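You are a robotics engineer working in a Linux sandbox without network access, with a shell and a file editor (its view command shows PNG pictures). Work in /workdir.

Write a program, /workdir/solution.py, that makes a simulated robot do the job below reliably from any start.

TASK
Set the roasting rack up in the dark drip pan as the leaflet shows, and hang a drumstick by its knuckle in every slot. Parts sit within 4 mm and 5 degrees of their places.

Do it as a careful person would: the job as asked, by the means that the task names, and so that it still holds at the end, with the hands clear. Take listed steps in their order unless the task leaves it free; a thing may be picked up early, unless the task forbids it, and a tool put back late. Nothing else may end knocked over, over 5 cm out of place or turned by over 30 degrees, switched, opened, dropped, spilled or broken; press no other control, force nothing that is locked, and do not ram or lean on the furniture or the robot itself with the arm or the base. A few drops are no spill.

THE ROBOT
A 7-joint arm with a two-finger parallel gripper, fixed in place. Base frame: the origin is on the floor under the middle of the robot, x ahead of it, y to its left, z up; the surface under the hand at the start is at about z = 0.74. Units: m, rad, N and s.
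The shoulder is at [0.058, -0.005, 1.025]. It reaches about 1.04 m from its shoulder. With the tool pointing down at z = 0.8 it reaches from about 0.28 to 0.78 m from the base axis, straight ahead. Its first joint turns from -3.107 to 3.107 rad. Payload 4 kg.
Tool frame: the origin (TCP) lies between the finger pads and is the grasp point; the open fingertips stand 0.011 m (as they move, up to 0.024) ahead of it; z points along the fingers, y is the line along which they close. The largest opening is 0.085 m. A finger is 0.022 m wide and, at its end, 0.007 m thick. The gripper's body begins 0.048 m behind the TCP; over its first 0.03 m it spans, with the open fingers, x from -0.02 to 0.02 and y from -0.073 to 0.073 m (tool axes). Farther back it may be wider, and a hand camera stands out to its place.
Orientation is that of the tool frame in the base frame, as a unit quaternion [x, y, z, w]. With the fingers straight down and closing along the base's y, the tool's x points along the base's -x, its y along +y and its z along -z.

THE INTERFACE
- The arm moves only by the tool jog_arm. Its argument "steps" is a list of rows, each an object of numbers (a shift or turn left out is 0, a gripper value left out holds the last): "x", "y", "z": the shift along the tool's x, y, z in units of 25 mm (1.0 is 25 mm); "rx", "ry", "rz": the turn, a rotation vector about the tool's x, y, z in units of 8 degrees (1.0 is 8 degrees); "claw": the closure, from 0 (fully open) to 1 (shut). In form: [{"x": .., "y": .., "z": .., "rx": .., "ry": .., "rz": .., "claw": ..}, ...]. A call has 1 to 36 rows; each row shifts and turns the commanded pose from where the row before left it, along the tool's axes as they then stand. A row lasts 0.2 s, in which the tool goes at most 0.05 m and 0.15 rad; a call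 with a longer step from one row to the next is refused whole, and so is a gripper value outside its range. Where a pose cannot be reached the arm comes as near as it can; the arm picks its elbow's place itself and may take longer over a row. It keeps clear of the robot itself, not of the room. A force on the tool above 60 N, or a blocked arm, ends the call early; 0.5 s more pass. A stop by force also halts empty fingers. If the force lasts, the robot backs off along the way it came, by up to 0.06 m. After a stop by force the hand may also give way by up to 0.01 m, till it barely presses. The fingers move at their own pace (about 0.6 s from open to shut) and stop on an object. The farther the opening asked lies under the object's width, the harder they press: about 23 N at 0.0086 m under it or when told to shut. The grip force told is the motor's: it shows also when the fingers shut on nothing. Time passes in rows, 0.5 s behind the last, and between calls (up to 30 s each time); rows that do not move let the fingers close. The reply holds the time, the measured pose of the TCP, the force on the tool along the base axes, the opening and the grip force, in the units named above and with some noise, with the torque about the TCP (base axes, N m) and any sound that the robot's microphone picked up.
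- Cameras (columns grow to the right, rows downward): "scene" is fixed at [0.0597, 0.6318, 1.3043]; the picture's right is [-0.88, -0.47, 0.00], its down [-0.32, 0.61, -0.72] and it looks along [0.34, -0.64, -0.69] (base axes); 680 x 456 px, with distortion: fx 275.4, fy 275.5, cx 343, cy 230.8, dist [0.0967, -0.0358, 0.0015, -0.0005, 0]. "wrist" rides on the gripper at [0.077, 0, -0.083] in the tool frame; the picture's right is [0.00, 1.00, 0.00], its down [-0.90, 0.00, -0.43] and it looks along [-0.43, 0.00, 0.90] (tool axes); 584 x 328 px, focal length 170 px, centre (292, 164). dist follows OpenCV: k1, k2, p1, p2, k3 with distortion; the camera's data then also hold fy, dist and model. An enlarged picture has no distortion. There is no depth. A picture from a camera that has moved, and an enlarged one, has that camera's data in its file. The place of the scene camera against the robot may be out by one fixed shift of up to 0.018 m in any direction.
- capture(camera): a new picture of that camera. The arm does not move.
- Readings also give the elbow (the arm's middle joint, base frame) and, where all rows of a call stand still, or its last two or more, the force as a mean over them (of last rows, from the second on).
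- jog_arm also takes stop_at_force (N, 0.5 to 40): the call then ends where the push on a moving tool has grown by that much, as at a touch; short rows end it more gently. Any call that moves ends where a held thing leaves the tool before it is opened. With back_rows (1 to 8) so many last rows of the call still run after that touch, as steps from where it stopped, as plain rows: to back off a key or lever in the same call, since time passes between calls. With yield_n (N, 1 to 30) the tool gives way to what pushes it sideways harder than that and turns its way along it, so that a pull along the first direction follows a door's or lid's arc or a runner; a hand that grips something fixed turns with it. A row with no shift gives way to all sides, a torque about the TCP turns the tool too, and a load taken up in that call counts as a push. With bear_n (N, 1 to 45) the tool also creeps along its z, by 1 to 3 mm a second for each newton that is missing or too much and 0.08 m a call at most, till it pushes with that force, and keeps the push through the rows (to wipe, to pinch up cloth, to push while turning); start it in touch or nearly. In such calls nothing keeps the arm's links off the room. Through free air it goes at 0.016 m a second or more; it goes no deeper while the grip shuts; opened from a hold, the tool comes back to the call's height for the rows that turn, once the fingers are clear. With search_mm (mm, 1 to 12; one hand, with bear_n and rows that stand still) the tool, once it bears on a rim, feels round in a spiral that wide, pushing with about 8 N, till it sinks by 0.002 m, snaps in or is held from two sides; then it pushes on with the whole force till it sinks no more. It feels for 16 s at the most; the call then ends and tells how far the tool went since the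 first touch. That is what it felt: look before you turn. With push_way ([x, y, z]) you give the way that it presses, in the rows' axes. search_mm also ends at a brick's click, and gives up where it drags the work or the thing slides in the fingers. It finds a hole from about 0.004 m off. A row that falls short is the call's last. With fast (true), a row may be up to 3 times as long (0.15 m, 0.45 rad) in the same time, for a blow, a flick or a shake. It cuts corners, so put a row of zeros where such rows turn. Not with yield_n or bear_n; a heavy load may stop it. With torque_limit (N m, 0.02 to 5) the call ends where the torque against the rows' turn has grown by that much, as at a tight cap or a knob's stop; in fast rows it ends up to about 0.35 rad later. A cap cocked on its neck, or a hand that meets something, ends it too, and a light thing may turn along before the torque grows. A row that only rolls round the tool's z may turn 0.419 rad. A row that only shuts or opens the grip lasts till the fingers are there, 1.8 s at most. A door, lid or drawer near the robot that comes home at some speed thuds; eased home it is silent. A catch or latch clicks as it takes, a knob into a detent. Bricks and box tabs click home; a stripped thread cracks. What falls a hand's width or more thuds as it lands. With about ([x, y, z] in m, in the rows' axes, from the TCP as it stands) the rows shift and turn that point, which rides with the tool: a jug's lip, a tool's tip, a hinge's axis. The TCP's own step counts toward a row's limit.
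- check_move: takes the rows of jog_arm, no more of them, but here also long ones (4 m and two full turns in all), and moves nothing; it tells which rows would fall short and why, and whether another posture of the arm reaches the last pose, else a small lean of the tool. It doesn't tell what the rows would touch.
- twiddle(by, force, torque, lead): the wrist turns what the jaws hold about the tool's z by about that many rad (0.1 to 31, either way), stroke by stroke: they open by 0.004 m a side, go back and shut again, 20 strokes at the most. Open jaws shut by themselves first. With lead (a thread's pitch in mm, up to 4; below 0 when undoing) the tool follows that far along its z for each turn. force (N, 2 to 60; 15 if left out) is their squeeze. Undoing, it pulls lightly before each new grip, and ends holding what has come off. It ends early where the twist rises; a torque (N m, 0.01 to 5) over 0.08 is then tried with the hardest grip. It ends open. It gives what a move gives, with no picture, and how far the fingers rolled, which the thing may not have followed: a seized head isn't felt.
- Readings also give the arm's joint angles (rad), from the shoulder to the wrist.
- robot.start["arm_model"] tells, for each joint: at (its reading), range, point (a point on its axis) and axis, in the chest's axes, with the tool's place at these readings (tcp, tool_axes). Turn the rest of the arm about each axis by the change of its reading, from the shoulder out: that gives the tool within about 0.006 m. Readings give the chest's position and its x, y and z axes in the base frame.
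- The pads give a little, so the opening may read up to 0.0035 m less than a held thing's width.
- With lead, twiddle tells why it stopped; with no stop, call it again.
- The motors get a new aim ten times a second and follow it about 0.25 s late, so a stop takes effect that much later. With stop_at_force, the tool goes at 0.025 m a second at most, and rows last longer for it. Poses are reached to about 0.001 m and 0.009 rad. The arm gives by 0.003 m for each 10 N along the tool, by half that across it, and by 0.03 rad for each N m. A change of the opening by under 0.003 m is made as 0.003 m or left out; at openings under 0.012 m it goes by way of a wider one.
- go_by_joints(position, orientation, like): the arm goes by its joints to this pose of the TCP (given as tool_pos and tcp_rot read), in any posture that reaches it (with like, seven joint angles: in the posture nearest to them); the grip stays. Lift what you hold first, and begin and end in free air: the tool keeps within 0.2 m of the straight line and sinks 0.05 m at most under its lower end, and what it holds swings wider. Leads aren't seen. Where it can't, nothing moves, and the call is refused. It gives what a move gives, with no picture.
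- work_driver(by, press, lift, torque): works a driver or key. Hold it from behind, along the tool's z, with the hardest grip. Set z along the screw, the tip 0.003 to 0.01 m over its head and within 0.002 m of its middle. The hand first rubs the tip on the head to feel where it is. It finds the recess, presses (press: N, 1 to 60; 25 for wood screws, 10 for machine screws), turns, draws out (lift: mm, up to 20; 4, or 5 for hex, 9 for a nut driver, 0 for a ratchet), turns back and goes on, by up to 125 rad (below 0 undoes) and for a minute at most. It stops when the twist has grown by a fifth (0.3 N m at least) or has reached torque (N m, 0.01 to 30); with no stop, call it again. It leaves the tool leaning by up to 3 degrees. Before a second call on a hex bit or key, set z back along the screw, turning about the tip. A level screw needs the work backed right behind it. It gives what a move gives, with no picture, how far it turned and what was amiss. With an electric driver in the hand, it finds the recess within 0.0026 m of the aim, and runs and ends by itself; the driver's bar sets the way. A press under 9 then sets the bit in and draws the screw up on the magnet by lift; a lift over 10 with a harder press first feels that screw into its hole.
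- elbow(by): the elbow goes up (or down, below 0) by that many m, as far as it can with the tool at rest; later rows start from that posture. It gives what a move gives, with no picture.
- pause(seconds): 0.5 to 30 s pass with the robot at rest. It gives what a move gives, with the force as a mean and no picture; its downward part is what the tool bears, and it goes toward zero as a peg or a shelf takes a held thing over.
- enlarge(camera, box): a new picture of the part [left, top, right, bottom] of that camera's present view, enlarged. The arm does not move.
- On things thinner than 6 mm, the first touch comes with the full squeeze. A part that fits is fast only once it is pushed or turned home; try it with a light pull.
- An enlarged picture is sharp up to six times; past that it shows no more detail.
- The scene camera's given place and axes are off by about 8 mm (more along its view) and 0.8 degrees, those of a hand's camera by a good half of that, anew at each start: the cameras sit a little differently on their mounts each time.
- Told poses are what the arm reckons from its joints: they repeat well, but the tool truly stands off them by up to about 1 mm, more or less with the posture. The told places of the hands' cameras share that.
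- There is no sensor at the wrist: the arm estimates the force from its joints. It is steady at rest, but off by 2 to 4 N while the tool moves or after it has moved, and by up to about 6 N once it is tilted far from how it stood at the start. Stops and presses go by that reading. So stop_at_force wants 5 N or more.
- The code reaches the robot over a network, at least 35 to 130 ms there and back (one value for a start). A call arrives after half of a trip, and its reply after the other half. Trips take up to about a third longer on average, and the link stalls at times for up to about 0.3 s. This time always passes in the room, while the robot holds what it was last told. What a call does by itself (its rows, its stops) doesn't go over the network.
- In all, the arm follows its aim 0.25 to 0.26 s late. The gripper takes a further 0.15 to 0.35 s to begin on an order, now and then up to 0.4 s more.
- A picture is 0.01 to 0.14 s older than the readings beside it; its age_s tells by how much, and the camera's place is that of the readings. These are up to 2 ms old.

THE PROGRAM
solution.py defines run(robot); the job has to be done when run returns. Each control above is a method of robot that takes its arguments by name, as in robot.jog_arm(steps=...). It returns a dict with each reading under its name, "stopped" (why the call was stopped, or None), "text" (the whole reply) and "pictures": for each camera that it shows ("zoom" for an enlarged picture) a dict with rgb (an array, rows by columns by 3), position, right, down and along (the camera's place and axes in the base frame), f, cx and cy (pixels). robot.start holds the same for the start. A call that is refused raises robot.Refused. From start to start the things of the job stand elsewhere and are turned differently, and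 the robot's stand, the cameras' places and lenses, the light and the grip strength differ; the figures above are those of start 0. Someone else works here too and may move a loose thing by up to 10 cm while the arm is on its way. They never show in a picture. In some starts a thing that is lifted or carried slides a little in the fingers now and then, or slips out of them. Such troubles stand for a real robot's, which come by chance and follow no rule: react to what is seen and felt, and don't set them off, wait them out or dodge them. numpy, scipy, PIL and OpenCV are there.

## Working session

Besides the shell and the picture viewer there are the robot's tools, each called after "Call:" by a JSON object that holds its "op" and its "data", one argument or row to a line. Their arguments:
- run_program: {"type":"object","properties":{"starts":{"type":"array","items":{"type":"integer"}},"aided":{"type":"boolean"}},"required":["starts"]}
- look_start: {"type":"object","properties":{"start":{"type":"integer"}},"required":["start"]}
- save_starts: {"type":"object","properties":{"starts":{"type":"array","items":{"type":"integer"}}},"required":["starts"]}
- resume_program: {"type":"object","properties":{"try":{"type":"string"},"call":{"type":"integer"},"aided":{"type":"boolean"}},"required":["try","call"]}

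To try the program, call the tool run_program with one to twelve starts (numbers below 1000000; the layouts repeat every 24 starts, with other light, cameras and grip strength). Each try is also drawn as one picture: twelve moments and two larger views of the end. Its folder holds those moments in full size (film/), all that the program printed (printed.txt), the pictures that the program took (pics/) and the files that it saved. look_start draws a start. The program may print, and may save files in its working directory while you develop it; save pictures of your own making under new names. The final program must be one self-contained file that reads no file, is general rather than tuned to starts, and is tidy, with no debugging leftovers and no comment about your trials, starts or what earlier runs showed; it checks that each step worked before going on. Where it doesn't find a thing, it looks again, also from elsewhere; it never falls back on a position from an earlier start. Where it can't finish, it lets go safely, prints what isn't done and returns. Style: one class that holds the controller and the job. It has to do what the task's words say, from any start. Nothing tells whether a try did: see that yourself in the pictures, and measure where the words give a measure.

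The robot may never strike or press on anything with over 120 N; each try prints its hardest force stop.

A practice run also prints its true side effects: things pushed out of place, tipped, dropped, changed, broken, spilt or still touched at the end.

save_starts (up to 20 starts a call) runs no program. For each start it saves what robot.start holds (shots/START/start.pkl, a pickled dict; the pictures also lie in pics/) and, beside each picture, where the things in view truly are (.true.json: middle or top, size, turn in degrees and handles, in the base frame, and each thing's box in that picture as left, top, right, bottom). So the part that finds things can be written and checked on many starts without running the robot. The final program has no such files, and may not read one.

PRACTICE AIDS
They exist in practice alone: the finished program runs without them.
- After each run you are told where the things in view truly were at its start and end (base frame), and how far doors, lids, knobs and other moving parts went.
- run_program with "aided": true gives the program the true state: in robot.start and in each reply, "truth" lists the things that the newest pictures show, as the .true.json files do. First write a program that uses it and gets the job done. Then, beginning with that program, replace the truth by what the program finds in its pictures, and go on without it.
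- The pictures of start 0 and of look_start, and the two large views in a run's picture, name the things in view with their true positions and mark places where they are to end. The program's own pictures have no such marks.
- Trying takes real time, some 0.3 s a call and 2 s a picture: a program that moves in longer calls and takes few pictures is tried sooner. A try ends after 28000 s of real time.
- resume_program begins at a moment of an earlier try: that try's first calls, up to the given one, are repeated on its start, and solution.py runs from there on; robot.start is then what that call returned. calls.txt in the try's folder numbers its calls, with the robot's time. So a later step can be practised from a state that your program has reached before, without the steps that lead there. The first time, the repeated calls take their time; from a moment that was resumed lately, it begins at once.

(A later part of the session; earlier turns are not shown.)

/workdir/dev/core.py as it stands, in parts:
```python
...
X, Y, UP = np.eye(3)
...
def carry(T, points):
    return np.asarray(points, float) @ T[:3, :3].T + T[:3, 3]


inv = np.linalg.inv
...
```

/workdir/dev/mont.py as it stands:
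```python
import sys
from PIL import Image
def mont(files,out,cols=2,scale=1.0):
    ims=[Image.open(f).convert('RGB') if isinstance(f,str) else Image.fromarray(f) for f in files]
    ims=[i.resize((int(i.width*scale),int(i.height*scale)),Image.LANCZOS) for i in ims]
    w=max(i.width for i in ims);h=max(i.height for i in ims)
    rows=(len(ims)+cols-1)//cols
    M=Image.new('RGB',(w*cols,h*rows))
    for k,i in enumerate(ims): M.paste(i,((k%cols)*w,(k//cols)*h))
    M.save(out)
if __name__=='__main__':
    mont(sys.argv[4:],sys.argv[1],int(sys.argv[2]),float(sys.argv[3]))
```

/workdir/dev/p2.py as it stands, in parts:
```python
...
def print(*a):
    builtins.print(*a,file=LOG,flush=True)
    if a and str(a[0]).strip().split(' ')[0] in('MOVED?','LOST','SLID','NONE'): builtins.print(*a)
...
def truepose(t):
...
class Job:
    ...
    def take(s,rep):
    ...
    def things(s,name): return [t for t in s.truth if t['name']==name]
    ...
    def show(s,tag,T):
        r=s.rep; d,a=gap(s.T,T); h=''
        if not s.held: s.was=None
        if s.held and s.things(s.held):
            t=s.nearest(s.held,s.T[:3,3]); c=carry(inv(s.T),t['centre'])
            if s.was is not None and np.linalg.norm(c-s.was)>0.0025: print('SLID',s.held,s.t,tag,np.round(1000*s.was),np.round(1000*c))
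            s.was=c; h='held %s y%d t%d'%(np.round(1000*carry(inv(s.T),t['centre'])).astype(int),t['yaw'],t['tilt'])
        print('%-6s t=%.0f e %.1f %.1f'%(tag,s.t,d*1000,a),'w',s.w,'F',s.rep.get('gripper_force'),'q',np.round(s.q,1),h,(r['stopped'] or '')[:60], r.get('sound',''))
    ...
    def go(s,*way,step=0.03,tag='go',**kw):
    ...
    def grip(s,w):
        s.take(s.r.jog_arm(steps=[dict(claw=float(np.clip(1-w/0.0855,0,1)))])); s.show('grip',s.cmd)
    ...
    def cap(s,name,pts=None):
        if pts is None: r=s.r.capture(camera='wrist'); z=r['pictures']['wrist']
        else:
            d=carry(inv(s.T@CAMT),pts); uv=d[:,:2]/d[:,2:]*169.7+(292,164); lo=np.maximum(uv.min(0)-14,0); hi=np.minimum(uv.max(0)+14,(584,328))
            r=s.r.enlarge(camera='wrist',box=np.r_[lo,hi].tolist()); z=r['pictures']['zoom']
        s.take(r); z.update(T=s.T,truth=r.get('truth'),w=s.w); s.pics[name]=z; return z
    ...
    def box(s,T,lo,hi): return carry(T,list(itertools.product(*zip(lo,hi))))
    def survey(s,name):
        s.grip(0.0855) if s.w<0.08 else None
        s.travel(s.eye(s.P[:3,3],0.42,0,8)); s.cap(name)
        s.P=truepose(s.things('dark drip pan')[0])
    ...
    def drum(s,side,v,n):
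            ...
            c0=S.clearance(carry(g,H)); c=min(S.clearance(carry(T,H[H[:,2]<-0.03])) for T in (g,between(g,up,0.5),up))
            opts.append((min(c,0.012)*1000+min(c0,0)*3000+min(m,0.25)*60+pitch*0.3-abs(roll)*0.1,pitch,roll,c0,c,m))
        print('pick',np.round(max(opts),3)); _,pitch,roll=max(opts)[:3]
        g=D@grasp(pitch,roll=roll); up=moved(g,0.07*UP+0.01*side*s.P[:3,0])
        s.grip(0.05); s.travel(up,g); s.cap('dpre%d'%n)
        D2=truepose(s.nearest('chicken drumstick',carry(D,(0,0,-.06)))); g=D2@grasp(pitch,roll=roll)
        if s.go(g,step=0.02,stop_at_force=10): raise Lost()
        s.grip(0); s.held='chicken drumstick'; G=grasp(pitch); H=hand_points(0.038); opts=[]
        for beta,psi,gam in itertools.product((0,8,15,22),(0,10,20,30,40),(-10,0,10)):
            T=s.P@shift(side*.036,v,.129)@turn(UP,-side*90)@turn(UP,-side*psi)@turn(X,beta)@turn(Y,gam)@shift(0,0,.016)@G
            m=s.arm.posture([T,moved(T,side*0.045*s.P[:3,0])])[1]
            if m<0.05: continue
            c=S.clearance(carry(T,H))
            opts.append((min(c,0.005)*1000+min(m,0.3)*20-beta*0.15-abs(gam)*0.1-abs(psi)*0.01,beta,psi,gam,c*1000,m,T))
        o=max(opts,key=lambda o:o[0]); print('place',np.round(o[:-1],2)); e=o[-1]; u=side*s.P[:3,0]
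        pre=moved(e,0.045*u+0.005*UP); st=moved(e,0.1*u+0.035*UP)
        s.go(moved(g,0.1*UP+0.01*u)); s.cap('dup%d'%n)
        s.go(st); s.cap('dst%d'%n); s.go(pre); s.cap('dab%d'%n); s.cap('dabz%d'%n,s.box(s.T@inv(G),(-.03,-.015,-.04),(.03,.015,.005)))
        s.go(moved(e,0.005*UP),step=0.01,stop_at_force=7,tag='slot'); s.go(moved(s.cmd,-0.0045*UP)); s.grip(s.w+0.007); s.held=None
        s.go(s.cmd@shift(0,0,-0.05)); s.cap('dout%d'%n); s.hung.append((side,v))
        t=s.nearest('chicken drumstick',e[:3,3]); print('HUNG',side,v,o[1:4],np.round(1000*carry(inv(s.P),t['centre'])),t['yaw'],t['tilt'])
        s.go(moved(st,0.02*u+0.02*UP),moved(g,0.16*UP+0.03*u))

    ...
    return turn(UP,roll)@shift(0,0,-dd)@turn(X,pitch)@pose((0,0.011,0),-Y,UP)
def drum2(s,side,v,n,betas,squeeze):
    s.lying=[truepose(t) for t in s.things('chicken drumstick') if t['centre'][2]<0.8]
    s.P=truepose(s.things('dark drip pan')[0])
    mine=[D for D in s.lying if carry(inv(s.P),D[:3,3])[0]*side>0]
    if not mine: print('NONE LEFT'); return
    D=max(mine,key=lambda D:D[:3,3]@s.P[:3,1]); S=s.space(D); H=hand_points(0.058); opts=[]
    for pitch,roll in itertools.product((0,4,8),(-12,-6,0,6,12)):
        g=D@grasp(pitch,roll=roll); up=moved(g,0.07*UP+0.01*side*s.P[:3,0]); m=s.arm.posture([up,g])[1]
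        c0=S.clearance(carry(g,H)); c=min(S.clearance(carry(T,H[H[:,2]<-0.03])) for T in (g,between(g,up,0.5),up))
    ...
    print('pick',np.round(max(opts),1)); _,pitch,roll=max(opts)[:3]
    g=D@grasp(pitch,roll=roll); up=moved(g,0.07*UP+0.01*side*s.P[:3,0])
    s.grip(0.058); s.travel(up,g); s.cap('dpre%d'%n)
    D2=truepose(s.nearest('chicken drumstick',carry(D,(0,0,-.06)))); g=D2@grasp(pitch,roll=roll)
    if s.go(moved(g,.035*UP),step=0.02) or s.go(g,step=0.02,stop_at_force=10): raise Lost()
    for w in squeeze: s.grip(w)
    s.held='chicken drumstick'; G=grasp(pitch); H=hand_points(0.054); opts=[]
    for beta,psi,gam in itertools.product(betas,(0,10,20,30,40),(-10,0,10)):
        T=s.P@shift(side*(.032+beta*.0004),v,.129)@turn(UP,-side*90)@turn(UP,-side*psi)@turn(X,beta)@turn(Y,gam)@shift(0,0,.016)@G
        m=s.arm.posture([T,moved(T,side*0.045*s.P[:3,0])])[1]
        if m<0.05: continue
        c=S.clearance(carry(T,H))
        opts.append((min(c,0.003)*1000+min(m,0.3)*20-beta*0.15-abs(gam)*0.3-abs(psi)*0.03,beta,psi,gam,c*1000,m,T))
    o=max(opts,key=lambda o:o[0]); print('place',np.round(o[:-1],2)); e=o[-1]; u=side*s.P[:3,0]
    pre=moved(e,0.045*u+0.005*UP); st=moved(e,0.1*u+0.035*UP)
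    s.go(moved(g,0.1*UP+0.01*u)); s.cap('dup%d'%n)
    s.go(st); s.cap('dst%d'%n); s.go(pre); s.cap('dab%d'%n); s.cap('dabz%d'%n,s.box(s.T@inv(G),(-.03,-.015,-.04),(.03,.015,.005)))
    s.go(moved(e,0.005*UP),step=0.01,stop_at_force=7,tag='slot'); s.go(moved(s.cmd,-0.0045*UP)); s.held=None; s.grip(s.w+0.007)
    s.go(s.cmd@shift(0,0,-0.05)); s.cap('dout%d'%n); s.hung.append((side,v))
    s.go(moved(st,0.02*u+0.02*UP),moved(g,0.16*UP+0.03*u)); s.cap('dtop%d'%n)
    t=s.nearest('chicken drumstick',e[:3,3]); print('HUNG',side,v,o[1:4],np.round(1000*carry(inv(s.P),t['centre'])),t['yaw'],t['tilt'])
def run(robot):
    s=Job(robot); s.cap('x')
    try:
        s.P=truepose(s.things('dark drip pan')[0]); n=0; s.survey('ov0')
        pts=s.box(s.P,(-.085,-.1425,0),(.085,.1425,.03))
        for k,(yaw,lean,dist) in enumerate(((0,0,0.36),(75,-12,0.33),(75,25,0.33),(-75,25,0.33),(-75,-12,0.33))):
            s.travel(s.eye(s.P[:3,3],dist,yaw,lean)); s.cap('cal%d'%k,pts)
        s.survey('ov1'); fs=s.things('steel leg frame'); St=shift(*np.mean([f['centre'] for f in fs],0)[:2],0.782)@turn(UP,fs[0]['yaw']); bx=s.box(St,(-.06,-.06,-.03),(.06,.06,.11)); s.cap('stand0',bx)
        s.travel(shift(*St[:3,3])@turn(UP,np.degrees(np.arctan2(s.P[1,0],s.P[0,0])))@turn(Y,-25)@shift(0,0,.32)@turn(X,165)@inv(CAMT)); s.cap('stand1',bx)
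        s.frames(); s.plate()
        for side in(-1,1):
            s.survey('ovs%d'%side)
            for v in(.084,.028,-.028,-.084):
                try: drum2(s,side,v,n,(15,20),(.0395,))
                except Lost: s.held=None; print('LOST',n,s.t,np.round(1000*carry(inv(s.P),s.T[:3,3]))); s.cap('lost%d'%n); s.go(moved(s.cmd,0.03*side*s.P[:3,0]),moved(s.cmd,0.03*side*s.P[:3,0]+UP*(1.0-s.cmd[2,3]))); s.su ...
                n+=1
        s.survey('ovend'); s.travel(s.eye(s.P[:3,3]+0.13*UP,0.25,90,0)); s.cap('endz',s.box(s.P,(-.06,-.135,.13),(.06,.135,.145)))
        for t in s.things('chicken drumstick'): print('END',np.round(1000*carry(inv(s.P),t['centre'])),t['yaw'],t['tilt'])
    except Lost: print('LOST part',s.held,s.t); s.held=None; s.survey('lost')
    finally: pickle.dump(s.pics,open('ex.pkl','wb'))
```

Call:
{"op": "run_program", "data": {
  "starts": [0,4,5,6,7],
  "aided": true
}}

```text
start 0: the program ran to its end; ended at 310 s after 213 calls; force stops 1, the hardest at 71 N; side effects: none; picture: runs/015_start0/film.png
truly, at the start (base frame, m): dark drip pan middle [0.513, 0.179, 0.767], turned -45.0 degrees; steel leg frame middle [0.751, -0.078, 0.824], turned -45.0 degrees; steel leg frame middle [0.808, -0.022, 0.824], turned -45.0 degrees; slotted steel plate middle [0.221, 0.439, 0.764], turned -60.0 degrees; chicken drumstick middle [0.298, 0.239, 0.77], turned 48.0 degrees; chicken drumstick middle [0.354, 0.287, 0.77], turned 45.0 degrees; chicken drumstick middle [0.403, 0.337, 0.77], turned 40.0 degrees; chicken drumstick middle [0.463, 0.391, 0.77], turned 44.0 degrees; chicken drumstick middle [0.573, -0.037, 0.77], turned -140.0 degrees; chicken drumstick middle [0.617, 0.017, 0.77], turned -134.0 degrees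; chicken drumstick middle [0.678, 0.067, 0.77], turned -136.0 degrees; chicken drumstick middle [0.728, 0.118, 0.77], turned -131.0 degrees; green cutting board middle [0.513, 0.179, 0.746], turned -45.0 degrees; frame stand middle [0.78, -0.049, 0.767], turned -45.0 degrees; drumstick rack leaflet middle [0.725, 0.387, 0.873], turned -42.0 degrees
truly, at the end (base frame, m): dark drip pan middle [0.513, 0.179, 0.767], turned -45.0 degrees; steel leg frame middle [0.426, 0.093, 0.822], turned -45.0 degrees; steel leg frame middle [0.599, 0.265, 0.822], turned -45.0 degrees; slotted steel plate middle [0.514, 0.179, 0.89], turned -45.0 degrees; chicken drumstick middle [0.422, 0.151, 0.834], turned 46.0 degrees; chicken drumstick middle [0.466, 0.185, 0.834], turned 56.0 degrees; chicken drumstick middle [0.506, 0.224, 0.834], turned 58.0 degrees; chicken drumstick middle [0.571, 0.244, 0.774], turned 62.0 degrees; chicken drumstick middle [0.573, -0.037, 0.77], turned -140.0 degrees; chicken drumstick middle [0.617, 0.017, 0.77], turned -134.0 degrees; chicken drumstick middle [0.678, 0.067, 0.77], turned -136.0 degrees; chicken drumstick middle [0.6, 0.208, 0.835], turned -157.0 degrees; green cutting board middle [0.513, 0.179, 0.746], turned -45.0 degrees
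MOVED? 160.8 chicken drumstick [0.556, 0.257, 0.821] [0.57, 0.241, 0.774] 57.0 96
LOST 5 300.3 [-12.  89. 136.]
LOST part None 301.6

start 4: the program ran to its end; ended at 364 s after 273 calls; force stops 0; side effects: none; picture: runs/015_start4/film.png
truly, at the start (base frame, m): dark drip pan middle [0.561, 0.19, 0.767], turned -46.0 degrees; steel leg frame middle [0.797, -0.068, 0.824], turned -46.0 degrees; steel leg frame middle [0.854, -0.012, 0.824], turned -46.0 degrees; slotted steel plate middle [0.291, 0.526, 0.764], turned 21.0 degrees; chicken drumstick middle [0.346, 0.251, 0.77], turned 47.0 degrees; chicken drumstick middle [0.402, 0.299, 0.77], turned 45.0 degrees; chicken drumstick middle [0.452, 0.349, 0.77], turned 40.0 degrees; chicken drumstick middle [0.511, 0.402, 0.77], turned 43.0 degrees; chicken drumstick middle [0.62, -0.026, 0.77], turned -140.0 degrees; chicken drumstick middle [0.664, 0.028, 0.77], turned -134.0 degrees; chicken drumstick middle [0.725, 0.078, 0.77], turned -136.0 degrees; chicken drumstick middle [0.775, 0.128, 0.77], turned -132.0 degrees; green cutting board middle [0.561, 0.19, 0.746], turned -46.0 degrees
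truly, at the end (base frame, m): dark drip pan middle [0.548, 0.201, 0.767], turned -51.0 degrees; steel leg frame middle [0.453, 0.125, 0.822], turned -51.0 degrees; steel leg frame middle [0.643, 0.278, 0.822], turned -51.0 degrees; slotted steel plate middle [0.549, 0.201, 0.89], turned -51.0 degrees; chicken drumstick middle [0.456, 0.182, 0.834], turned 39.0 degrees; chicken drumstick middle [0.508, 0.207, 0.834], turned 53.0 degrees; chicken drumstick middle [0.547, 0.247, 0.834], turned 51.0 degrees; chicken drumstick middle [0.588, 0.284, 0.834], turned 49.0 degrees; chicken drumstick middle [0.502, 0.08, 0.776], turned 160.0 degrees; chicken drumstick middle [0.552, 0.151, 0.834], turned -172.0 degrees; chicken drumstick middle [0.595, 0.187, 0.834], turned -167.0 degrees; chicken drumstick middle [0.638, 0.223, 0.834], turned -175.0 degrees; green cutting board middle [0.561, 0.19, 0.746], turned -46.0 degrees; drumstick rack leaflet middle [0.707, 0.45, 0.873], turned -42.0 degrees; frame stand middle [0.825, -0.04, 0.767], turned -46.0 degrees
SLID chicken drumstick 195.0 go [18.  0. 23.] [18. -0. 20.]
SLID chicken drumstick 197.6 slot [18. -0. 20.] [20.  0. 15.]
SLID chicken drumstick 312.3 go [19.  0. 11.] [16.  0. 11.]
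MOVED? 343.8 dark drip pan [0.56, 0.191, 0.767] [0.549, 0.201, 0.767] -51.0 0
MOVED? 346.2 chicken drumstick [0.52, 0.094, 0.84] [0.517, 0.083, 0.799] 161.0 55
MOVED? 347.2 chicken drumstick [0.517, 0.083, 0.799] [0.502, 0.08, 0.776] 160.0 90

start 5: the program ran to its end; ended at 357 s after 273 calls; force stops 0; side effects: none; picture: runs/015_start5/film.png
truly, at the start (base frame, m): dark drip pan middle [0.523, 0.24, 0.767], turned -46.0 degrees; steel leg frame middle [0.759, -0.019, 0.824], turned -46.0 degrees; steel leg frame middle [0.816, 0.036, 0.824], turned -46.0 degrees; slotted steel plate middle [0.245, 0.497, 0.764], turned -28.0 degrees; chicken drumstick middle [0.309, 0.302, 0.77], turned 47.0 degrees; chicken drumstick middle [0.365, 0.349, 0.77], turned 44.0 degrees; chicken drumstick middle [0.415, 0.399, 0.77], turned 40.0 degrees; chicken drumstick middle [0.474, 0.452, 0.77], turned 43.0 degrees; chicken drumstick middle [0.582, 0.023, 0.77], turned -140.0 degrees; chicken drumstick middle [0.626, 0.077, 0.77], turned -134.0 degrees; chicken drumstick middle [0.687, 0.127, 0.77], turned -136.0 degrees; chicken drumstick middle [0.737, 0.177, 0.77], turned -132.0 degrees; green cutting board middle [0.523, 0.24, 0.746], turned -46.0 degrees; drumstick rack leaflet middle [0.808, 0.433, 0.873], turned -40.0 degrees
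truly, at the end (base frame, m): dark drip pan middle [0.521, 0.242, 0.767], turned -47.0 degrees; steel leg frame middle [0.433, 0.159, 0.822], turned -47.0 degrees; steel leg frame middle [0.61, 0.325, 0.822], turned -47.0 degrees; slotted steel plate middle [0.521, 0.241, 0.89], turned -47.0 degrees; chicken drumstick middle [0.43, 0.215, 0.835], turned 43.0 degrees; chicken drumstick middle [0.472, 0.251, 0.834], turned 56.0 degrees; chicken drumstick middle [0.516, 0.286, 0.834], turned 56.0 degrees; chicken drumstick middle [0.556, 0.325, 0.834], turned 55.0 degrees; chicken drumstick middle [0.529, 0.166, 0.774], turned 127.0 degrees; chicken drumstick middle [0.526, 0.195, 0.835], turned -156.0 degrees; chicken drumstick middle [0.567, 0.231, 0.834], turned -156.0 degrees; chicken drumstick middle [0.612, 0.268, 0.834], turned -161.0 degrees; green cutting board middle [0.523, 0.24, 0.746], turned -46.0 degrees; drumstick rack leaflet middle [0.808, 0.433, 0.873], turned -40.0 degrees; frame stand middle [0.786, 0.008, 0.767], turned -46.0 degrees
SLID slotted steel plate 115.4 go [-4. -1. 17.] [-5. -0. 20.]
MOVED? 339.3 chicken drumstick [0.526, 0.194, 0.835] [0.529, 0.165, 0.774] 127.0 96

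start 6: the program crashed; ended at 0 s after 2 calls; force stops 0; side effects: none; picture: runs/015_start6/film.png
truly, at the start (base frame, m): dark drip pan middle [0.423, 0.335, 0.767], turned -46.0 degrees; steel leg frame middle [0.659, 0.076, 0.824], turned -46.0 degrees; steel leg frame middle [0.717, 0.132, 0.824], turned -46.0 degrees; slotted steel plate middle [0.178, 0.584, 0.764], turned -46.0 degrees; chicken drumstick middle [0.208, 0.396, 0.77], turned 47.0 degrees; chicken drumstick middle [0.264, 0.443, 0.77], turned 45.0 degrees; chicken drumstick middle [0.314, 0.493, 0.77], turned 40.0 degrees; chicken drumstick middle [0.373, 0.547, 0.77], turned 44.0 degrees; chicken drumstick middle [0.482, 0.118, 0.77], turned -140.0 degrees; chicken drumstick middle [0.526, 0.172, 0.77], turned -134.0 degrees; chicken drumstick middle [0.588, 0.222, 0.77], turned -136.0 degrees; chicken drumstick middle [0.637, 0.273, 0.77], turned -132.0 degrees; green cutting board middle [0.423, 0.335, 0.746], turned -46.0 degrees
truly, at the end (base frame, m): dark drip pan middle [0.423, 0.335, 0.767], turned -46.0 degrees; steel leg frame middle [0.659, 0.076, 0.824], turned -46.0 degrees; steel leg frame middle [0.717, 0.132, 0.824], turned -46.0 degrees; slotted steel plate middle [0.178, 0.584, 0.764], turned -46.0 degrees; chicken drumstick middle [0.208, 0.396, 0.77], turned 47.0 degrees; chicken drumstick middle [0.264, 0.443, 0.77], turned 45.0 degrees; chicken drumstick middle [0.314, 0.493, 0.77], turned 40.0 degrees; chicken drumstick middle [0.373, 0.547, 0.77], turned 44.0 degrees; chicken drumstick middle [0.482, 0.118, 0.77], turned -140.0 degrees; chicken drumstick middle [0.526, 0.172, 0.77], turned -134.0 degrees; chicken drumstick middle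 [0.588, 0.222, 0.77], turned -136.0 degrees; chicken drumstick middle [0.637, 0.273, 0.77], turned -132.0 degrees; green cutting board middle [0.423, 0.335, 0.746], turned -46.0 degrees
Traceback (most recent call last):
  File "solution.py", line 363, in run
    s.P=truepose(s.things('dark drip pan')[0]); n=0; s.survey('ov0')
                                                     ~~~~~~~~^^^^^^^
  File "solution.py", line 262, in survey
    s.travel(s.eye(s.P[:3,3],0.42,0,8)); s.cap(name)
    ~~~~~~~~^^^^^^^^^^^^^^^^^^^^^^^^^^^
  File "solution.py", line 233, in travel
    if T[2,3]>0.969: return s.fly(T,*then)
                            ~~~~~^^^^^^^^^
  File "solution.py", line 229, in fly
    s.take(s.r.go_by_joints(position=T[:3,3].tolist(),orientation=Rotation.from_matrix(T[:3,:3]).as_quat().tolist(),like=q.tolist()))
           ~~~~~~~~~~~~~~~~^^^^^^^^^^^^^^^^^^^^^^^^^^^^^^^^^^^^^^^^^^^^^^^^^^^^^^^^^^^^^^^^^^^^^^^^^^^^^^^^^^^^^^^^^^^^^^^^^^^^^^^^^
Refused: it found no way there; nothing moved

start 7: the program ran to its end; ended at 363 s after 273 calls; force stops 0; side effects: none; picture: runs/015_start7/film.png
truly, at the start (base frame, m): dark drip pan middle [0.551, 0.304, 0.767], turned -46.0 degrees; steel leg frame middle [0.788, 0.046, 0.824], turned -46.0 degrees; steel leg frame middle [0.845, 0.102, 0.824], turned -46.0 degrees; slotted steel plate middle [0.219, 0.561, 0.764], turned -138.0 degrees; chicken drumstick middle [0.336, 0.365, 0.77], turned 48.0 degrees; chicken drumstick middle [0.392, 0.412, 0.77], turned 45.0 degrees; chicken drumstick middle [0.442, 0.463, 0.77], turned 40.0 degrees; chicken drumstick middle [0.501, 0.516, 0.77], turned 44.0 degrees; chicken drumstick middle [0.611, 0.088, 0.77], turned -140.0 degrees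; chicken drumstick middle [0.655, 0.142, 0.77], turned -134.0 degrees; chicken drumstick middle [0.716, 0.192, 0.77], turned -136.0 degrees; chicken drumstick middle [0.766, 0.242, 0.77], turned -132.0 degrees; green cutting board middle [0.551, 0.304, 0.746], turned -46.0 degrees; frame stand middle [0.818, 0.076, 0.767], turned -46.0 degrees
truly, at the end (base frame, m): dark drip pan middle [0.551, 0.305, 0.767], turned -46.0 degrees; steel leg frame middle [0.464, 0.22, 0.822], turned -46.0 degrees; steel leg frame middle [0.638, 0.39, 0.822], turned -46.0 degrees; slotted steel plate middle [0.55, 0.304, 0.89], turned 134.0 degrees; chicken drumstick middle [0.46, 0.278, 0.834], turned 45.0 degrees; chicken drumstick middle [0.502, 0.311, 0.834], turned 54.0 degrees; chicken drumstick middle [0.542, 0.351, 0.834], turned 56.0 degrees; chicken drumstick middle [0.581, 0.391, 0.834], turned 55.0 degrees; chicken drumstick middle [0.52, 0.212, 0.834], turned -146.0 degrees; chicken drumstick middle [0.557, 0.255, 0.834], turned -159.0 degrees; chicken drumstick middle [0.598, 0.293, 0.834], turned -166.0 degrees; chicken drumstick middle [0.64, 0.331, 0.834], turned -157.0 degrees; green cutting board middle [0.551, 0.304, 0.746], turned -46.0 degrees; drumstick rack leaflet middle [0.761, 0.54, 0.873], turned -55.0 degrees; frame stand middle [0.817, 0.075, 0.767], turned -46.0 degrees
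```

```bash
cd /workdir; f(){ sed 's/q \[[^]]*\]//' | cut -c1-140; }; echo S0; grep -n -m1 -A14 "^pick" runs/015_start0/log.txt | f; echo S4; awk '/t=18[0-9] /,/HUNG/' runs/015_start4/log.txt | tail -16 | head -14| f;  tail -32 runs/015_start4/log.txt | head -16 | cut -c1-170; echo S5; tail -32 runs/015_start5/log.txt | head -16 | cut -c1-170; grep -h "HUNG\|^place" runs/015_start[457]/log.txt | paste - - | cut -c1-130
```

```text
S0
56:pick [31.   0.   0.  11.1 26.3  0.9]
57-grip   t=136 e 0.4 0.1 w 0.058 F 0.0    
58-fly    t=143 e 0.3 0.3 w 0.058 F 0.1    
59-go     t=145 e 0.6 0.3 w 0.058 F 0.0    
60-go     t=146 e 0.4 0.2 w 0.058 F 0.1    
61-go     t=148 e 0.4 0.4 w 0.058 F 0.1    
62-grip   t=149 e 0.5 0.4 w 0.0439 F 9.8    
63-place [ 6.45 15.   10.    0.    5.93  0.37]
64-go     t=151 e 0.6 0.2 w 0.0439 F 9.2  held [11  1 40] y48 t144  
65-go     t=154 e 0.6 0.4 w 0.0439 F 10.0  held [11  1 40] y51 t63  
66-go     t=156 e 0.2 0.2 w 0.0439 F 9.8  held [10  1 39] y51 t63  
67-slot   t=158 e 0.8 0.2 w 0.0439 F 9.7  held [11  1 39] y51 t63  
68-go     t=159 e 0.7 0.2 w 0.0439 F 10.2  held [10  1 39] y51 t63  
69-MOVED? 160.8 chicken drumstick [0.556, 0.257, 0.821] [0.57, 0.241, 0.774] 57.0 96
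70-grip   t=161 e 0.6 0.2 w 0.0504 F 0.1    
S4
go     t=185 e 0.6 0.3 w 0.0584 F 0.1    
go     t=186 e 0.4 0.3 w 0.0584 F 0.1    
go     t=188 e 0.4 0.3 w 0.0584 F 0.1    
grip   t=189 e 0.4 0.2 w 0.0432 F 17.6    
place [ 6.45 15.   10.    0.    6.67  0.37]
go     t=191 e 0.5 0.2 w 0.0432 F 18.7  held [18  0 22] y45 t120  
go     t=194 e 1.0 0.2 w 0.0432 F 16.6  held [18  0 23] y54 t39  
SLID chicken drumstick 195.0 go [18.  0. 23.] [18. -0. 20.]
go     t=195 e 0.6 0.2 w 0.0432 F 16.9  held [18  0 20] y54 t34  
SLID chicken drumstick 197.6 slot [18. -0. 20.] [20.  0. 15.]
slot   t=198 e 1.1 0.2 w 0.0432 F 16.6  held [20  0 15] y54 t22  
go     t=198 e 3.0 0.6 w 0.0432 F 16.0  held [20  0 14] y54 t19  
grip   t=200 e 3.2 0.7 w 0.0504 F 0.0    
go     t=201 e 0.7 0.2 w 0.0504 F 0.1    
grip   t=326 e 0.6 0.3 w 0.058 F 0.0 q [0.  0.8 0.  1.  0.1 1.3 2.3]   
up     t=327 e 0.9 0.3 w 0.058 F 0.0 q [ 0.   0.8 -0.   0.9  0.1  1.4  2.3]   
fly    t=329 e 0.1 0.2 w 0.058 F 0.1 q [-0.   0.6  0.   1.2  0.1  1.2  2.3]   
go     t=330 e 0.3 0.2 w 0.058 F 0.0 q [-0.   0.8 -0.   1.4  0.1  0.9  2.3]   
go     t=331 e 0.7 0.2 w 0.058 F 0.2 q [-0.   0.8 -0.   1.4  0.1  0.8  2.2]   
go     t=333 e 1.0 0.1 w 0.058 F 0.2 q [-0.   0.9 -0.   1.4  0.1  0.8  2.2]   
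grip   t=335 e 0.4 0.1 w 0.0432 F 18.0 q [-0.   0.9 -0.   1.4  0.1  0.8  2.2]   
place [  2.55  15.    40.   -10.     4.56   0.42]
go     t=336 e 0.1 0.1 w 0.0432 F 17.7 q [-0.   0.7 -0.   1.3  0.1  1.   2.3] held [20  0 11] y-140 t96  
go     t=340 e 0.6 0.3 w 0.0432 F 17.7 q [-0.6  1.3 -0.3  1.1 -0.7  1.6  2.2] held [20  0 11] y-179 t18  
go     t=341 e 0.9 0.3 w 0.0432 F 18.4 q [-0.6  1.3 -0.3  1.3 -0.7  1.4  2.3] held [20  0 12] y-179 t18  
MOVED? 343.8 dark drip pan [0.56, 0.191, 0.767] [0.549, 0.201, 0.767] -51.0 0
slot   t=344 e 0.9 0.5 w 0.0432 F 17.7 q [-0.6  1.2 -0.4  1.5 -0.8  1.3  2.4] held [20  0 11] y-179 t18  
go     t=345 e 2.3 0.2 w 0.0432 F 17.9 q [-0.6  1.2 -0.4  1.5 -0.8  1.3  2.4] held [19  0 11] y-179 t18  
MOVED? 346.2 chicken drumstick [0.52, 0.094, 0.84] [0.517, 0.083, 0.799] 161.0 55
grip   t=346 e 2.5 0.3 w 0.05 F 0.0 q [-0.6  1.2 -0.4  1.5 -0.8  1.3  2.4]   
S5
HUNG 1 -0.028 (15, 20, 0) [ 38. -28.  82.] -156.0 0
pick [31.   0.   0.  11.1 46.6  0.7]
grip   t=320 e 0.6 0.2 w 0.0577 F 0.1 q [ 0.1  0.7 -0.   1.1  0.1  1.2  2.2]   
up     t=321 e 0.5 0.2 w 0.0577 F 0.0 q [ 0.1  0.7 -0.   1.1  0.1  1.3  2.2]   
fly    t=323 e 0.2 0.2 w 0.0577 F 0.0 q [0.1 0.6 0.  1.3 0.1 1.2 2.2]   
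go     t=324 e 1.1 0.4 w 0.0577 F 0.0 q [ 0.   0.7 -0.   1.5  0.1  0.9  2.1]   
go     t=325 e 0.2 0.4 w 0.0577 F 0.1 q [ 0.1  0.7 -0.   1.6  0.1  0.8  2.1]   
go     t=327 e 0.4 0.4 w 0.0577 F 0.1 q [ 0.1  0.8 -0.   1.6  0.1  0.7  2.1]   
grip   t=329 e 0.6 0.4 w 0.0437 F 15.6 q [ 0.1  0.8 -0.   1.6  0.1  0.7  2.1]   
place [  2.55  15.    40.   -10.     4.56   0.36]
go     t=331 e 0.4 0.3 w 0.0437 F 15.4 q [ 0.   0.7 -0.   1.5  0.1  0.9  2.2] held [20  0 12] y-140 t96  
go     t=334 e 0.5 0.3 w 0.0437 F 16.1 q [-0.6  1.2 -0.4  1.4 -0.8  1.4  2.3] held [20  1 12] y-179 t18  
go     t=336 e 0.6 0.2 w 0.0437 F 15.5 q [-0.6  1.2 -0.4  1.6 -0.8  1.3  2.4] held [20  0 11] y-179 t18  
slot   t=337 e 26.9 0.3 w 0.0437 F 15.6 q [-0.6  1.2 -0.4  1.6 -0.8  1.2  2.5] held [20  0 11] y-179 t18 stopped in row 4: the force on the tool changed by as much a 
go     t=338 e 0.7 0.2 w 0.0437 F 16.0 q [-0.6  1.2 -0.4  1.6 -0.8  1.2  2.5] held [20  1 11] y-179 t18  
MOVED? 339.3 chicken drumstick [0.526, 0.194, 0.835] [0.529, 0.165, 0.774] 127.0 96
place [ 6.45 15.   10.    0.    5.93  0.41]	HUNG -1 0.084 (15, 10, 0) [-40.  83.  82.] 54.0 0
place [ 6.45 15.   10.    0.    6.67  0.37]	HUNG -1 0.028 (15, 10, 0) [-37.  27.  82.] 57.0 0
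place [ 6.45 15.   10.    0.    6.67  0.37]	HUNG -1 -0.028 (15, 10, 0) [-29. -28.  82.] 58.0 0
place [ 6.   20.    0.    0.    5.69  0.34]	HUNG -1 -0.084 (20, 0, 0) [-42. -84.  82.] 44.0 0
place [ 5.55 15.   40.    0.   23.29  0.43]	HUNG 1 0.084 (15, 40, 0) [39. 83. 82.] -170.0 0
place [ 5.85 15.   30.    0.   10.74  0.36]	HUNG 1 0.028 (15, 30, 0) [41. 28. 82.] -161.0 0
place [ 5.85 15.   30.    0.   11.84  0.35]	HUNG 1 -0.028 (15, 30, 0) [ 42. -29.  82.] -164.0 0
place [  2.55  15.    40.   -10.     4.56   0.42]	HUNG 1 -0.084 (15, 40, -10) [  40. -119.   24.] 160.0 90
place [ 6.45 15.   10.    0.    5.93  0.48]	HUNG -1 0.084 (15, 10, 0) [-37.  83.  82.] 56.0 0
place [ 6.45 15.   10.    0.    6.67  0.36]	HUNG -1 0.028 (15, 10, 0) [-35.  27.  82.] 57.0 0
place [ 6.45 15.   10.    0.    6.67  0.34]	HUNG -1 -0.028 (15, 10, 0) [-40. -30.  83.] 57.0 0
place [ 6.   20.    0.    0.    5.69  0.34]	HUNG -1 -0.084 (20, 0, 0) [-42. -84.  83.] 44.0 0
place [ 5.85 15.   30.    0.   16.89  0.36]	HUNG 1 0.084 (15, 30, 0) [43. 85. 82.] -160.0 0
place [ 6.15 15.   20.    0.    9.8   0.35]	HUNG 1 0.028 (15, 20, 0) [40. 27. 82.] -155.0 0
place [ 6.15 15.   20.    0.   11.82  0.35]	HUNG 1 -0.028 (15, 20, 0) [ 38. -28.  82.] -156.0 0
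place [  2.55  15.    40.   -10.     4.56   0.36]	HUNG 1 -0.084 (15, 40, -10) [ 57. -47.  22.] 127.0 96
place [ 6.45 15.   10.    0.    5.93  0.44]	HUNG -1 0.084 (15, 10, 0) [-42.  82.  82.] 55.0 0
place [ 6.45 15.   10.    0.    6.67  0.48]	HUNG -1 0.028 (15, 10, 0) [-39.  25.  82.] 56.0 0
place [ 6.45 15.   10.    0.    6.67  0.37]	HUNG -1 -0.028 (15, 10, 0) [-38. -30.  82.] 54.0 0
place [ 6.   20.    0.    0.    5.69  0.38]	HUNG -1 -0.084 (20, 0, 0) [-44. -84.  82.] 45.0 0
place [ 5.85 15.   30.    0.   16.83  0.48]	HUNG 1 0.084 (15, 30, 0) [43. 82. 82.] -157.0 0
place [ 5.85 15.   30.    0.   10.74  0.41]	HUNG 1 0.028 (15, 30, 0) [41. 25. 82.] -166.0 0
place [ 6.15 15.   20.    0.   11.82  0.37]	HUNG 1 -0.028 (15, 20, 0) [ 40. -30.  82.] -160.0 0
place [ 2.79 20.   10.    0.    0.23  0.29]	HUNG 1 -0.084 (20, 10, 0) [ 45. -87.  82.] -146.0 0
```

```bash
cd /workdir
grep -m1 -B3 "^pick" runs/015_start7/log.txt | cut -c1-60; grep -n "capture" runs/015_start7/calls.txt | awk '$2>120 && $2<145'
python - <<'E'
s=open('dev/p2.py').read()
s=s[:s.index("def run(robot):")]
s=s.replace("def drum2(s,side,v,n,betas,squeeze):","def drum2(s,side,v,n,betas,squeeze,depth,opening):")
s=s.replace("(.032+beta*.0004)","(.036)").replace("-0.0045*UP","-depth*UP").replace("s.held=None; s.grip(s.w+0.007)","s.held=None; s.grip(opening)").replace(",(-10,0,10)):\n        T=",",(0,)):\n        T=")
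s=s.replace("print('HUNG',side,v,o[1:4],np.round(1000*carry(inv(s.P),t['centre'])),t['yaw'],t['tilt'])\n'","XX")
s+='''
def run(robot):
    s=Job(robot); s.cap('x')
    try:
        s.P=truepose(s.things('dark drip pan')[0]); n=0
        for side in(-1,1):
            s.survey('ovs%d'%side)
            for v in(.084,.028,-.028,-.084):
                try: drum2(s,side,v,n,((15,),(15,),(15,),(20,))[n%4],(.0395,),(.003,.006,.008,.007,.003,.006,.008,.007)[n],(.05,.05,.05,.05,.047,.047,.047,.047)[n])
                except Lost: s.held=None; print('LOST',n); return
                n+=1
        s.survey('ovend')
        for t in s.things('chicken drumstick'): print('END',np.round(1000*carry(inv(s.P),t['centre'])),t['yaw'],t['tilt'])
    finally: pickle.dump(s.pics,open('ex.pkl','wb'))
'''
s=s.replace("s.cap('dup%d'%n)\n    s.go(st); s.cap('dst%d'%n); s.go(pre); s.cap('dab%d'%n); s.cap('dabz%d'%n,s.box(s.T@inv(G),(-.03,-.015,-.04),(.03,.015,.005)))","\n    s.go(st,pre)")
s=s.replace("s.held=None; s.grip(opening)","s.grip(opening); s.take(s.r.pause(seconds=1)); s.show('pause',s.cmd); s.held=None")
open('dev/p3.py','w').write(s)
E
cat dev/core.py dev/p3.py > solution.py
```

```text
go     t=123 e 5.8 0.0 w 0.0396 F 0.0 q [ 0.8  0.5  0.5  1.4
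grip   t=125 e 0.3 0.0 w 0.0853 F 0.1 q [ 0.8  0.5  0.5  1.4
fly    t=127 e 0.7 0.1 w 0.0853 F 0.1 q [ 0.4  0.2 -0.   1.6
pick [31.   0.   0.  11.1 25.8  0.5]
86:86 123.4 s capture
89:89 127.1 s capture
93:93 136.7 s capture
98:98 142.6 s capture
```

Call:
{"op": "resume_program", "data": {
  "try": "015_start7",
  "call": 86,
  "aided": true
}}

```text
start 7: the program ran to its end; ended at 361 s after 154 calls; force stops 0; side effects: none; picture: runs/016_start7/film.png
truly, at the start (base frame, m): dark drip pan middle [0.551, 0.304, 0.767], turned -46.0 degrees; steel leg frame middle [0.788, 0.046, 0.824], turned -46.0 degrees; steel leg frame middle [0.845, 0.102, 0.824], turned -46.0 degrees; slotted steel plate middle [0.219, 0.561, 0.764], turned -138.0 degrees; chicken drumstick middle [0.336, 0.365, 0.77], turned 48.0 degrees; chicken drumstick middle [0.392, 0.412, 0.77], turned 45.0 degrees; chicken drumstick middle [0.442, 0.463, 0.77], turned 40.0 degrees; chicken drumstick middle [0.501, 0.516, 0.77], turned 44.0 degrees; chicken drumstick middle [0.611, 0.088, 0.77], turned -140.0 degrees; chicken drumstick middle [0.655, 0.142, 0.77], turned -134.0 degrees; chicken drumstick middle [0.716, 0.192, 0.77], turned -136.0 degrees; chicken drumstick middle [0.766, 0.242, 0.77], turned -132.0 degrees; green cutting board middle [0.551, 0.304, 0.746], turned -46.0 degrees; frame stand middle [0.818, 0.076, 0.767], turned -46.0 degrees
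truly, at the end (base frame, m): dark drip pan middle [0.551, 0.305, 0.767], turned -46.0 degrees; steel leg frame middle [0.463, 0.22, 0.822], turned -46.0 degrees; steel leg frame middle [0.638, 0.389, 0.822], turned -46.0 degrees; slotted steel plate middle [0.549, 0.304, 0.89], turned 134.0 degrees; chicken drumstick middle [0.463, 0.274, 0.834], turned 45.0 degrees; chicken drumstick middle [0.503, 0.311, 0.834], turned 55.0 degrees; chicken drumstick middle [0.542, 0.349, 0.834], turned 55.0 degrees; chicken drumstick middle [0.583, 0.389, 0.834], turned 54.0 degrees; chicken drumstick middle [0.519, 0.215, 0.834], turned -138.0 degrees; chicken drumstick middle [0.551, 0.263, 0.834], turned -157.0 degrees; chicken drumstick middle [0.595, 0.297, 0.834], turned -168.0 degrees; chicken drumstick middle [0.634, 0.335, 0.834], turned -164.0 degrees; green cutting board middle [0.551, 0.304, 0.746], turned -46.0 degrees
SLID chicken drumstick 151.1 grip [20.  0. 11.] [18.  1. 20.]
SLID chicken drumstick 177.6 grip [19. -0. 10.] [20.  2. 18.]
SLID chicken drumstick 204.0 grip [20.  0. 10.] [18.  1. 16.]
SLID chicken drumstick 205.5 pause [18.  1. 16.] [18.  1. 19.]
SLID chicken drumstick 231.1 grip [20.  1. 10.] [22.  0. 27.]
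SLID chicken drumstick 232.7 pause [22.  0. 27.] [19.  1. 23.]
SLID chicken drumstick 268.3 grip [19.  0. 10.] [21. -2. 21.]
SLID chicken drumstick 294.8 grip [19.  0. 12.] [18.  1. 21.]
SLID chicken drumstick 322.8 grip [19.  0. 12.] [19. -3. 25.]
SLID chicken drumstick 348.5 grip [20.  0. 10.] [20. -2. 22.]
```

```bash
cd /workdir; grep -A2 -h "^slot\|^place" runs/016_start7/log.txt | sed 's/q \[[^]]*\]//' | cut -c1-100 | grep -v "^--" | head -0; grep -h -A4 "^slot" runs/016_start7/log.txt | sed 's/q \[[^]]*\]//' | cut -c1-100 | grep -v "^--\|SLID"; grep "HUNG\|END" runs/016_start7/log.txt
```

```text
slot   t=149 e 0.7 0.2 w 0.0436 F 11.4  held [20  0 11] y54 t15  
go     t=149 e 0.5 0.2 w 0.0436 F 11.5  held [20  0 11] y54 t15  
grip   t=151 e 0.2 0.2 w 0.05 F 0.0  held [18  1 20] y54 t2  
pause  t=153 e 0.2 0.2 w 0.05 F 0.0  held [17  1 21] y54 t0  
slot   t=175 e 1.3 0.2 w 0.0436 F 12.0  held [20 -1 10] y54 t15  
go     t=176 e 1.9 0.3 w 0.0436 F 12.0  held [19  0 10] y54 t15  
grip   t=178 e 1.0 0.4 w 0.05 F 0.0  held [20  2 18] y55 t3  
pause  t=179 e 1.0 0.4 w 0.05 F 0.0  held [20  1 20] y55 t0  
slot   t=202 e 0.6 0.3 w 0.0436 F 11.9  held [19  0 11] y54 t15  
go     t=202 e 4.2 0.3 w 0.0436 F 12.2  held [20  0 10] y54 t13  
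grip   t=204 e 0.1 0.2 w 0.05 F 0.0  held [18  1 16] y55 t3  
slot   t=228 e 0.7 0.1 w 0.0436 F 12.2  held [20  0 11] y44 t21  
go     t=229 e 2.9 0.5 w 0.0436 F 11.9  held [20  1 10] y44 t19  
grip   t=231 e 2.9 0.5 w 0.05 F 0.0  held [22  0 27] y45 t6  
slot   t=266 e 0.2 0.2 w 0.0436 F 11.0  held [19 -1 10] y-160 t15  
go     t=267 e 0.4 0.2 w 0.0436 F 11.3  held [19  0 10] y-160 t15  
grip   t=268 e 0.7 0.2 w 0.0467 F 0.0  held [21 -2 21] y-164 t1  
pause  t=270 e 0.5 0.2 w 0.0467 F 0.0  held [19 -1 20] y-164 t0  
slot   t=292 e 0.7 0.1 w 0.0436 F 13.2  held [20  0 11] y-166 t15  
go     t=293 e 2.9 0.4 w 0.0436 F 13.0  held [19  0 12] y-166 t14  
grip   t=295 e 2.8 0.4 w 0.0467 F 0.1  held [18  1 21] y-168 t3  
pause  t=296 e 2.9 0.4 w 0.0467 F 0.0  held [17  0 23] y-168 t0  
slot   t=320 e 0.6 0.1 w 0.0436 F 13.4  held [19  0 12] y-156 t15  
go     t=321 e 5.2 0.8 w 0.0436 F 12.9  held [19  0 12] y-155 t14  
grip   t=323 e 0.1 0.0 w 0.0467 F 0.1  held [19 -3 25] y-157 t1  
pause  t=324 e 0.1 0.0 w 0.0467 F 0.1  held [18 -2 27] y-157 t0  
slot   t=346 e 0.3 0.1 w 0.0436 F 13.0  held [19  0 13] y-146 t20  
go     t=347 e 2.3 0.5 w 0.0436 F 12.8  held [20  0 10] y-146 t16  
grip   t=348 e 2.2 0.5 w 0.0464 F 0.0  held [20 -2 22] y-138 t2  
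pause  t=350 e 2.2 0.5 w 0.0464 F 0.0  held [19 -1 21] y-138 t1  
HUNG -1 0.084 (15, 10, 0) [-38.  83.  82.] 54.0 0
HUNG -1 0.028 (15, 10, 0) [-38.  26.  82.] 55.0 0
HUNG -1 -0.028 (15, 10, 0) [-38. -30.  82.] 55.0 0
HUNG -1 -0.084 (20, 0, 0) [-39. -85.  82.] 45.0 0
HUNG 1 0.084 (15, 30, 0) [36. 82. 82.] -164.0 0
HUNG 1 0.028 (15, 30, 0) [36. 28. 82.] -168.0 0
HUNG 1 -0.028 (15, 20, 0) [ 31. -28.  82.] -157.0 0
HUNG 1 -0.084 (20, 10, 0) [ 43. -86.  82.] -138.0 0
END [-39. -85.  82.] 45.0 0
END [-38. -30.  82.] 55.0 0
END [-38.  24.  82.] 55.0 0
END [-38.  81.  82.] 54.0 0
END [ 43. -86.  82.] -138.0 0
END [ 30. -29.  82.] -157.0 0
END [36. 26. 82.] -168.0 0
END [36. 81. 82.] -164.0 0
```

```bash
cd /workdir; ls runs/00[2-7]*/ runs/00[2-7]*/pics | head -120 | tr '\n' ' '; ls pics | head -30 | tr '\n' ' '
```

```text
runs/002_start0/: calls.txt film film.png pics printed.txt solution.py  runs/002_start0/pics: 000_scene.json 000_scene.png 000_wrist.json 000_wrist.png 001_zoom.json 001_zoom.png 002_zoom.json 002_zoom.png 003_zoom.json 003_zoom.png 004_zoom.json 004_zoom.png 008_wrist.json 008_wrist.png 009_zoom.json 009_zoom.png 012_wrist.json 012_wrist.png 013_zoom.json 013_zoom.png  runs/003_start9/: film film.png pics printed.txt solution.py  runs/003_start9/pics: 000_scene.json 000_scene.png 000_wrist.json 000_wrist.png  runs/004_start9/: calls.txt film film.png pics printed.txt solution.py  runs/004_start9/pics: 000_scene.json 000_scene.png 000_wrist.json 000_wrist.png 002_wrist.json 002_wrist.png 005_zoom.json 005_zoom.png 006_zoom.json 006_zoom.png 007_zoom.json 007_zoom.png 008_zoom.json 008_zoom.png 014_wrist.json 014_wrist.png 015_zoom.json 015_zoom.png 016_zoom.json 016_zoom.png  runs/005_start9/: calls.txt ex.pkl film film.png pics printed.txt solution.py  runs/005_start9/pics: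 000_scene.json 000_scene.png 000_wrist.json 000_wrist.png 002_wrist.json 002_wrist.png 003_zoom.json 003_zoom.png 004_zoom.json 004_zoom.png 007_wrist.json 007_wrist.png 008_zoom.json 008_zoom.png 010_wrist.json 010_wrist.png 012_zoom.json 012_zoom.png 014_wrist.json 014_wrist.png 015_zoom.json 015_zoom.png  runs/006_start9/: calls.txt ex.pkl film film.png pics printed.txt solution.py  runs/006_start9/pics: 000_scene.json 000_scene.png 000_wrist.json 000_wrist.png 
```

```bash
cd /workdir; python dev/mont.py m1.png 3 1.1 runs/004_start9/pics/00[5-8]_zoom.png runs/002_start0/pics/009_zoom.png runs/002_start0/pics/013_zoom.png
```

```text
(no output)
```

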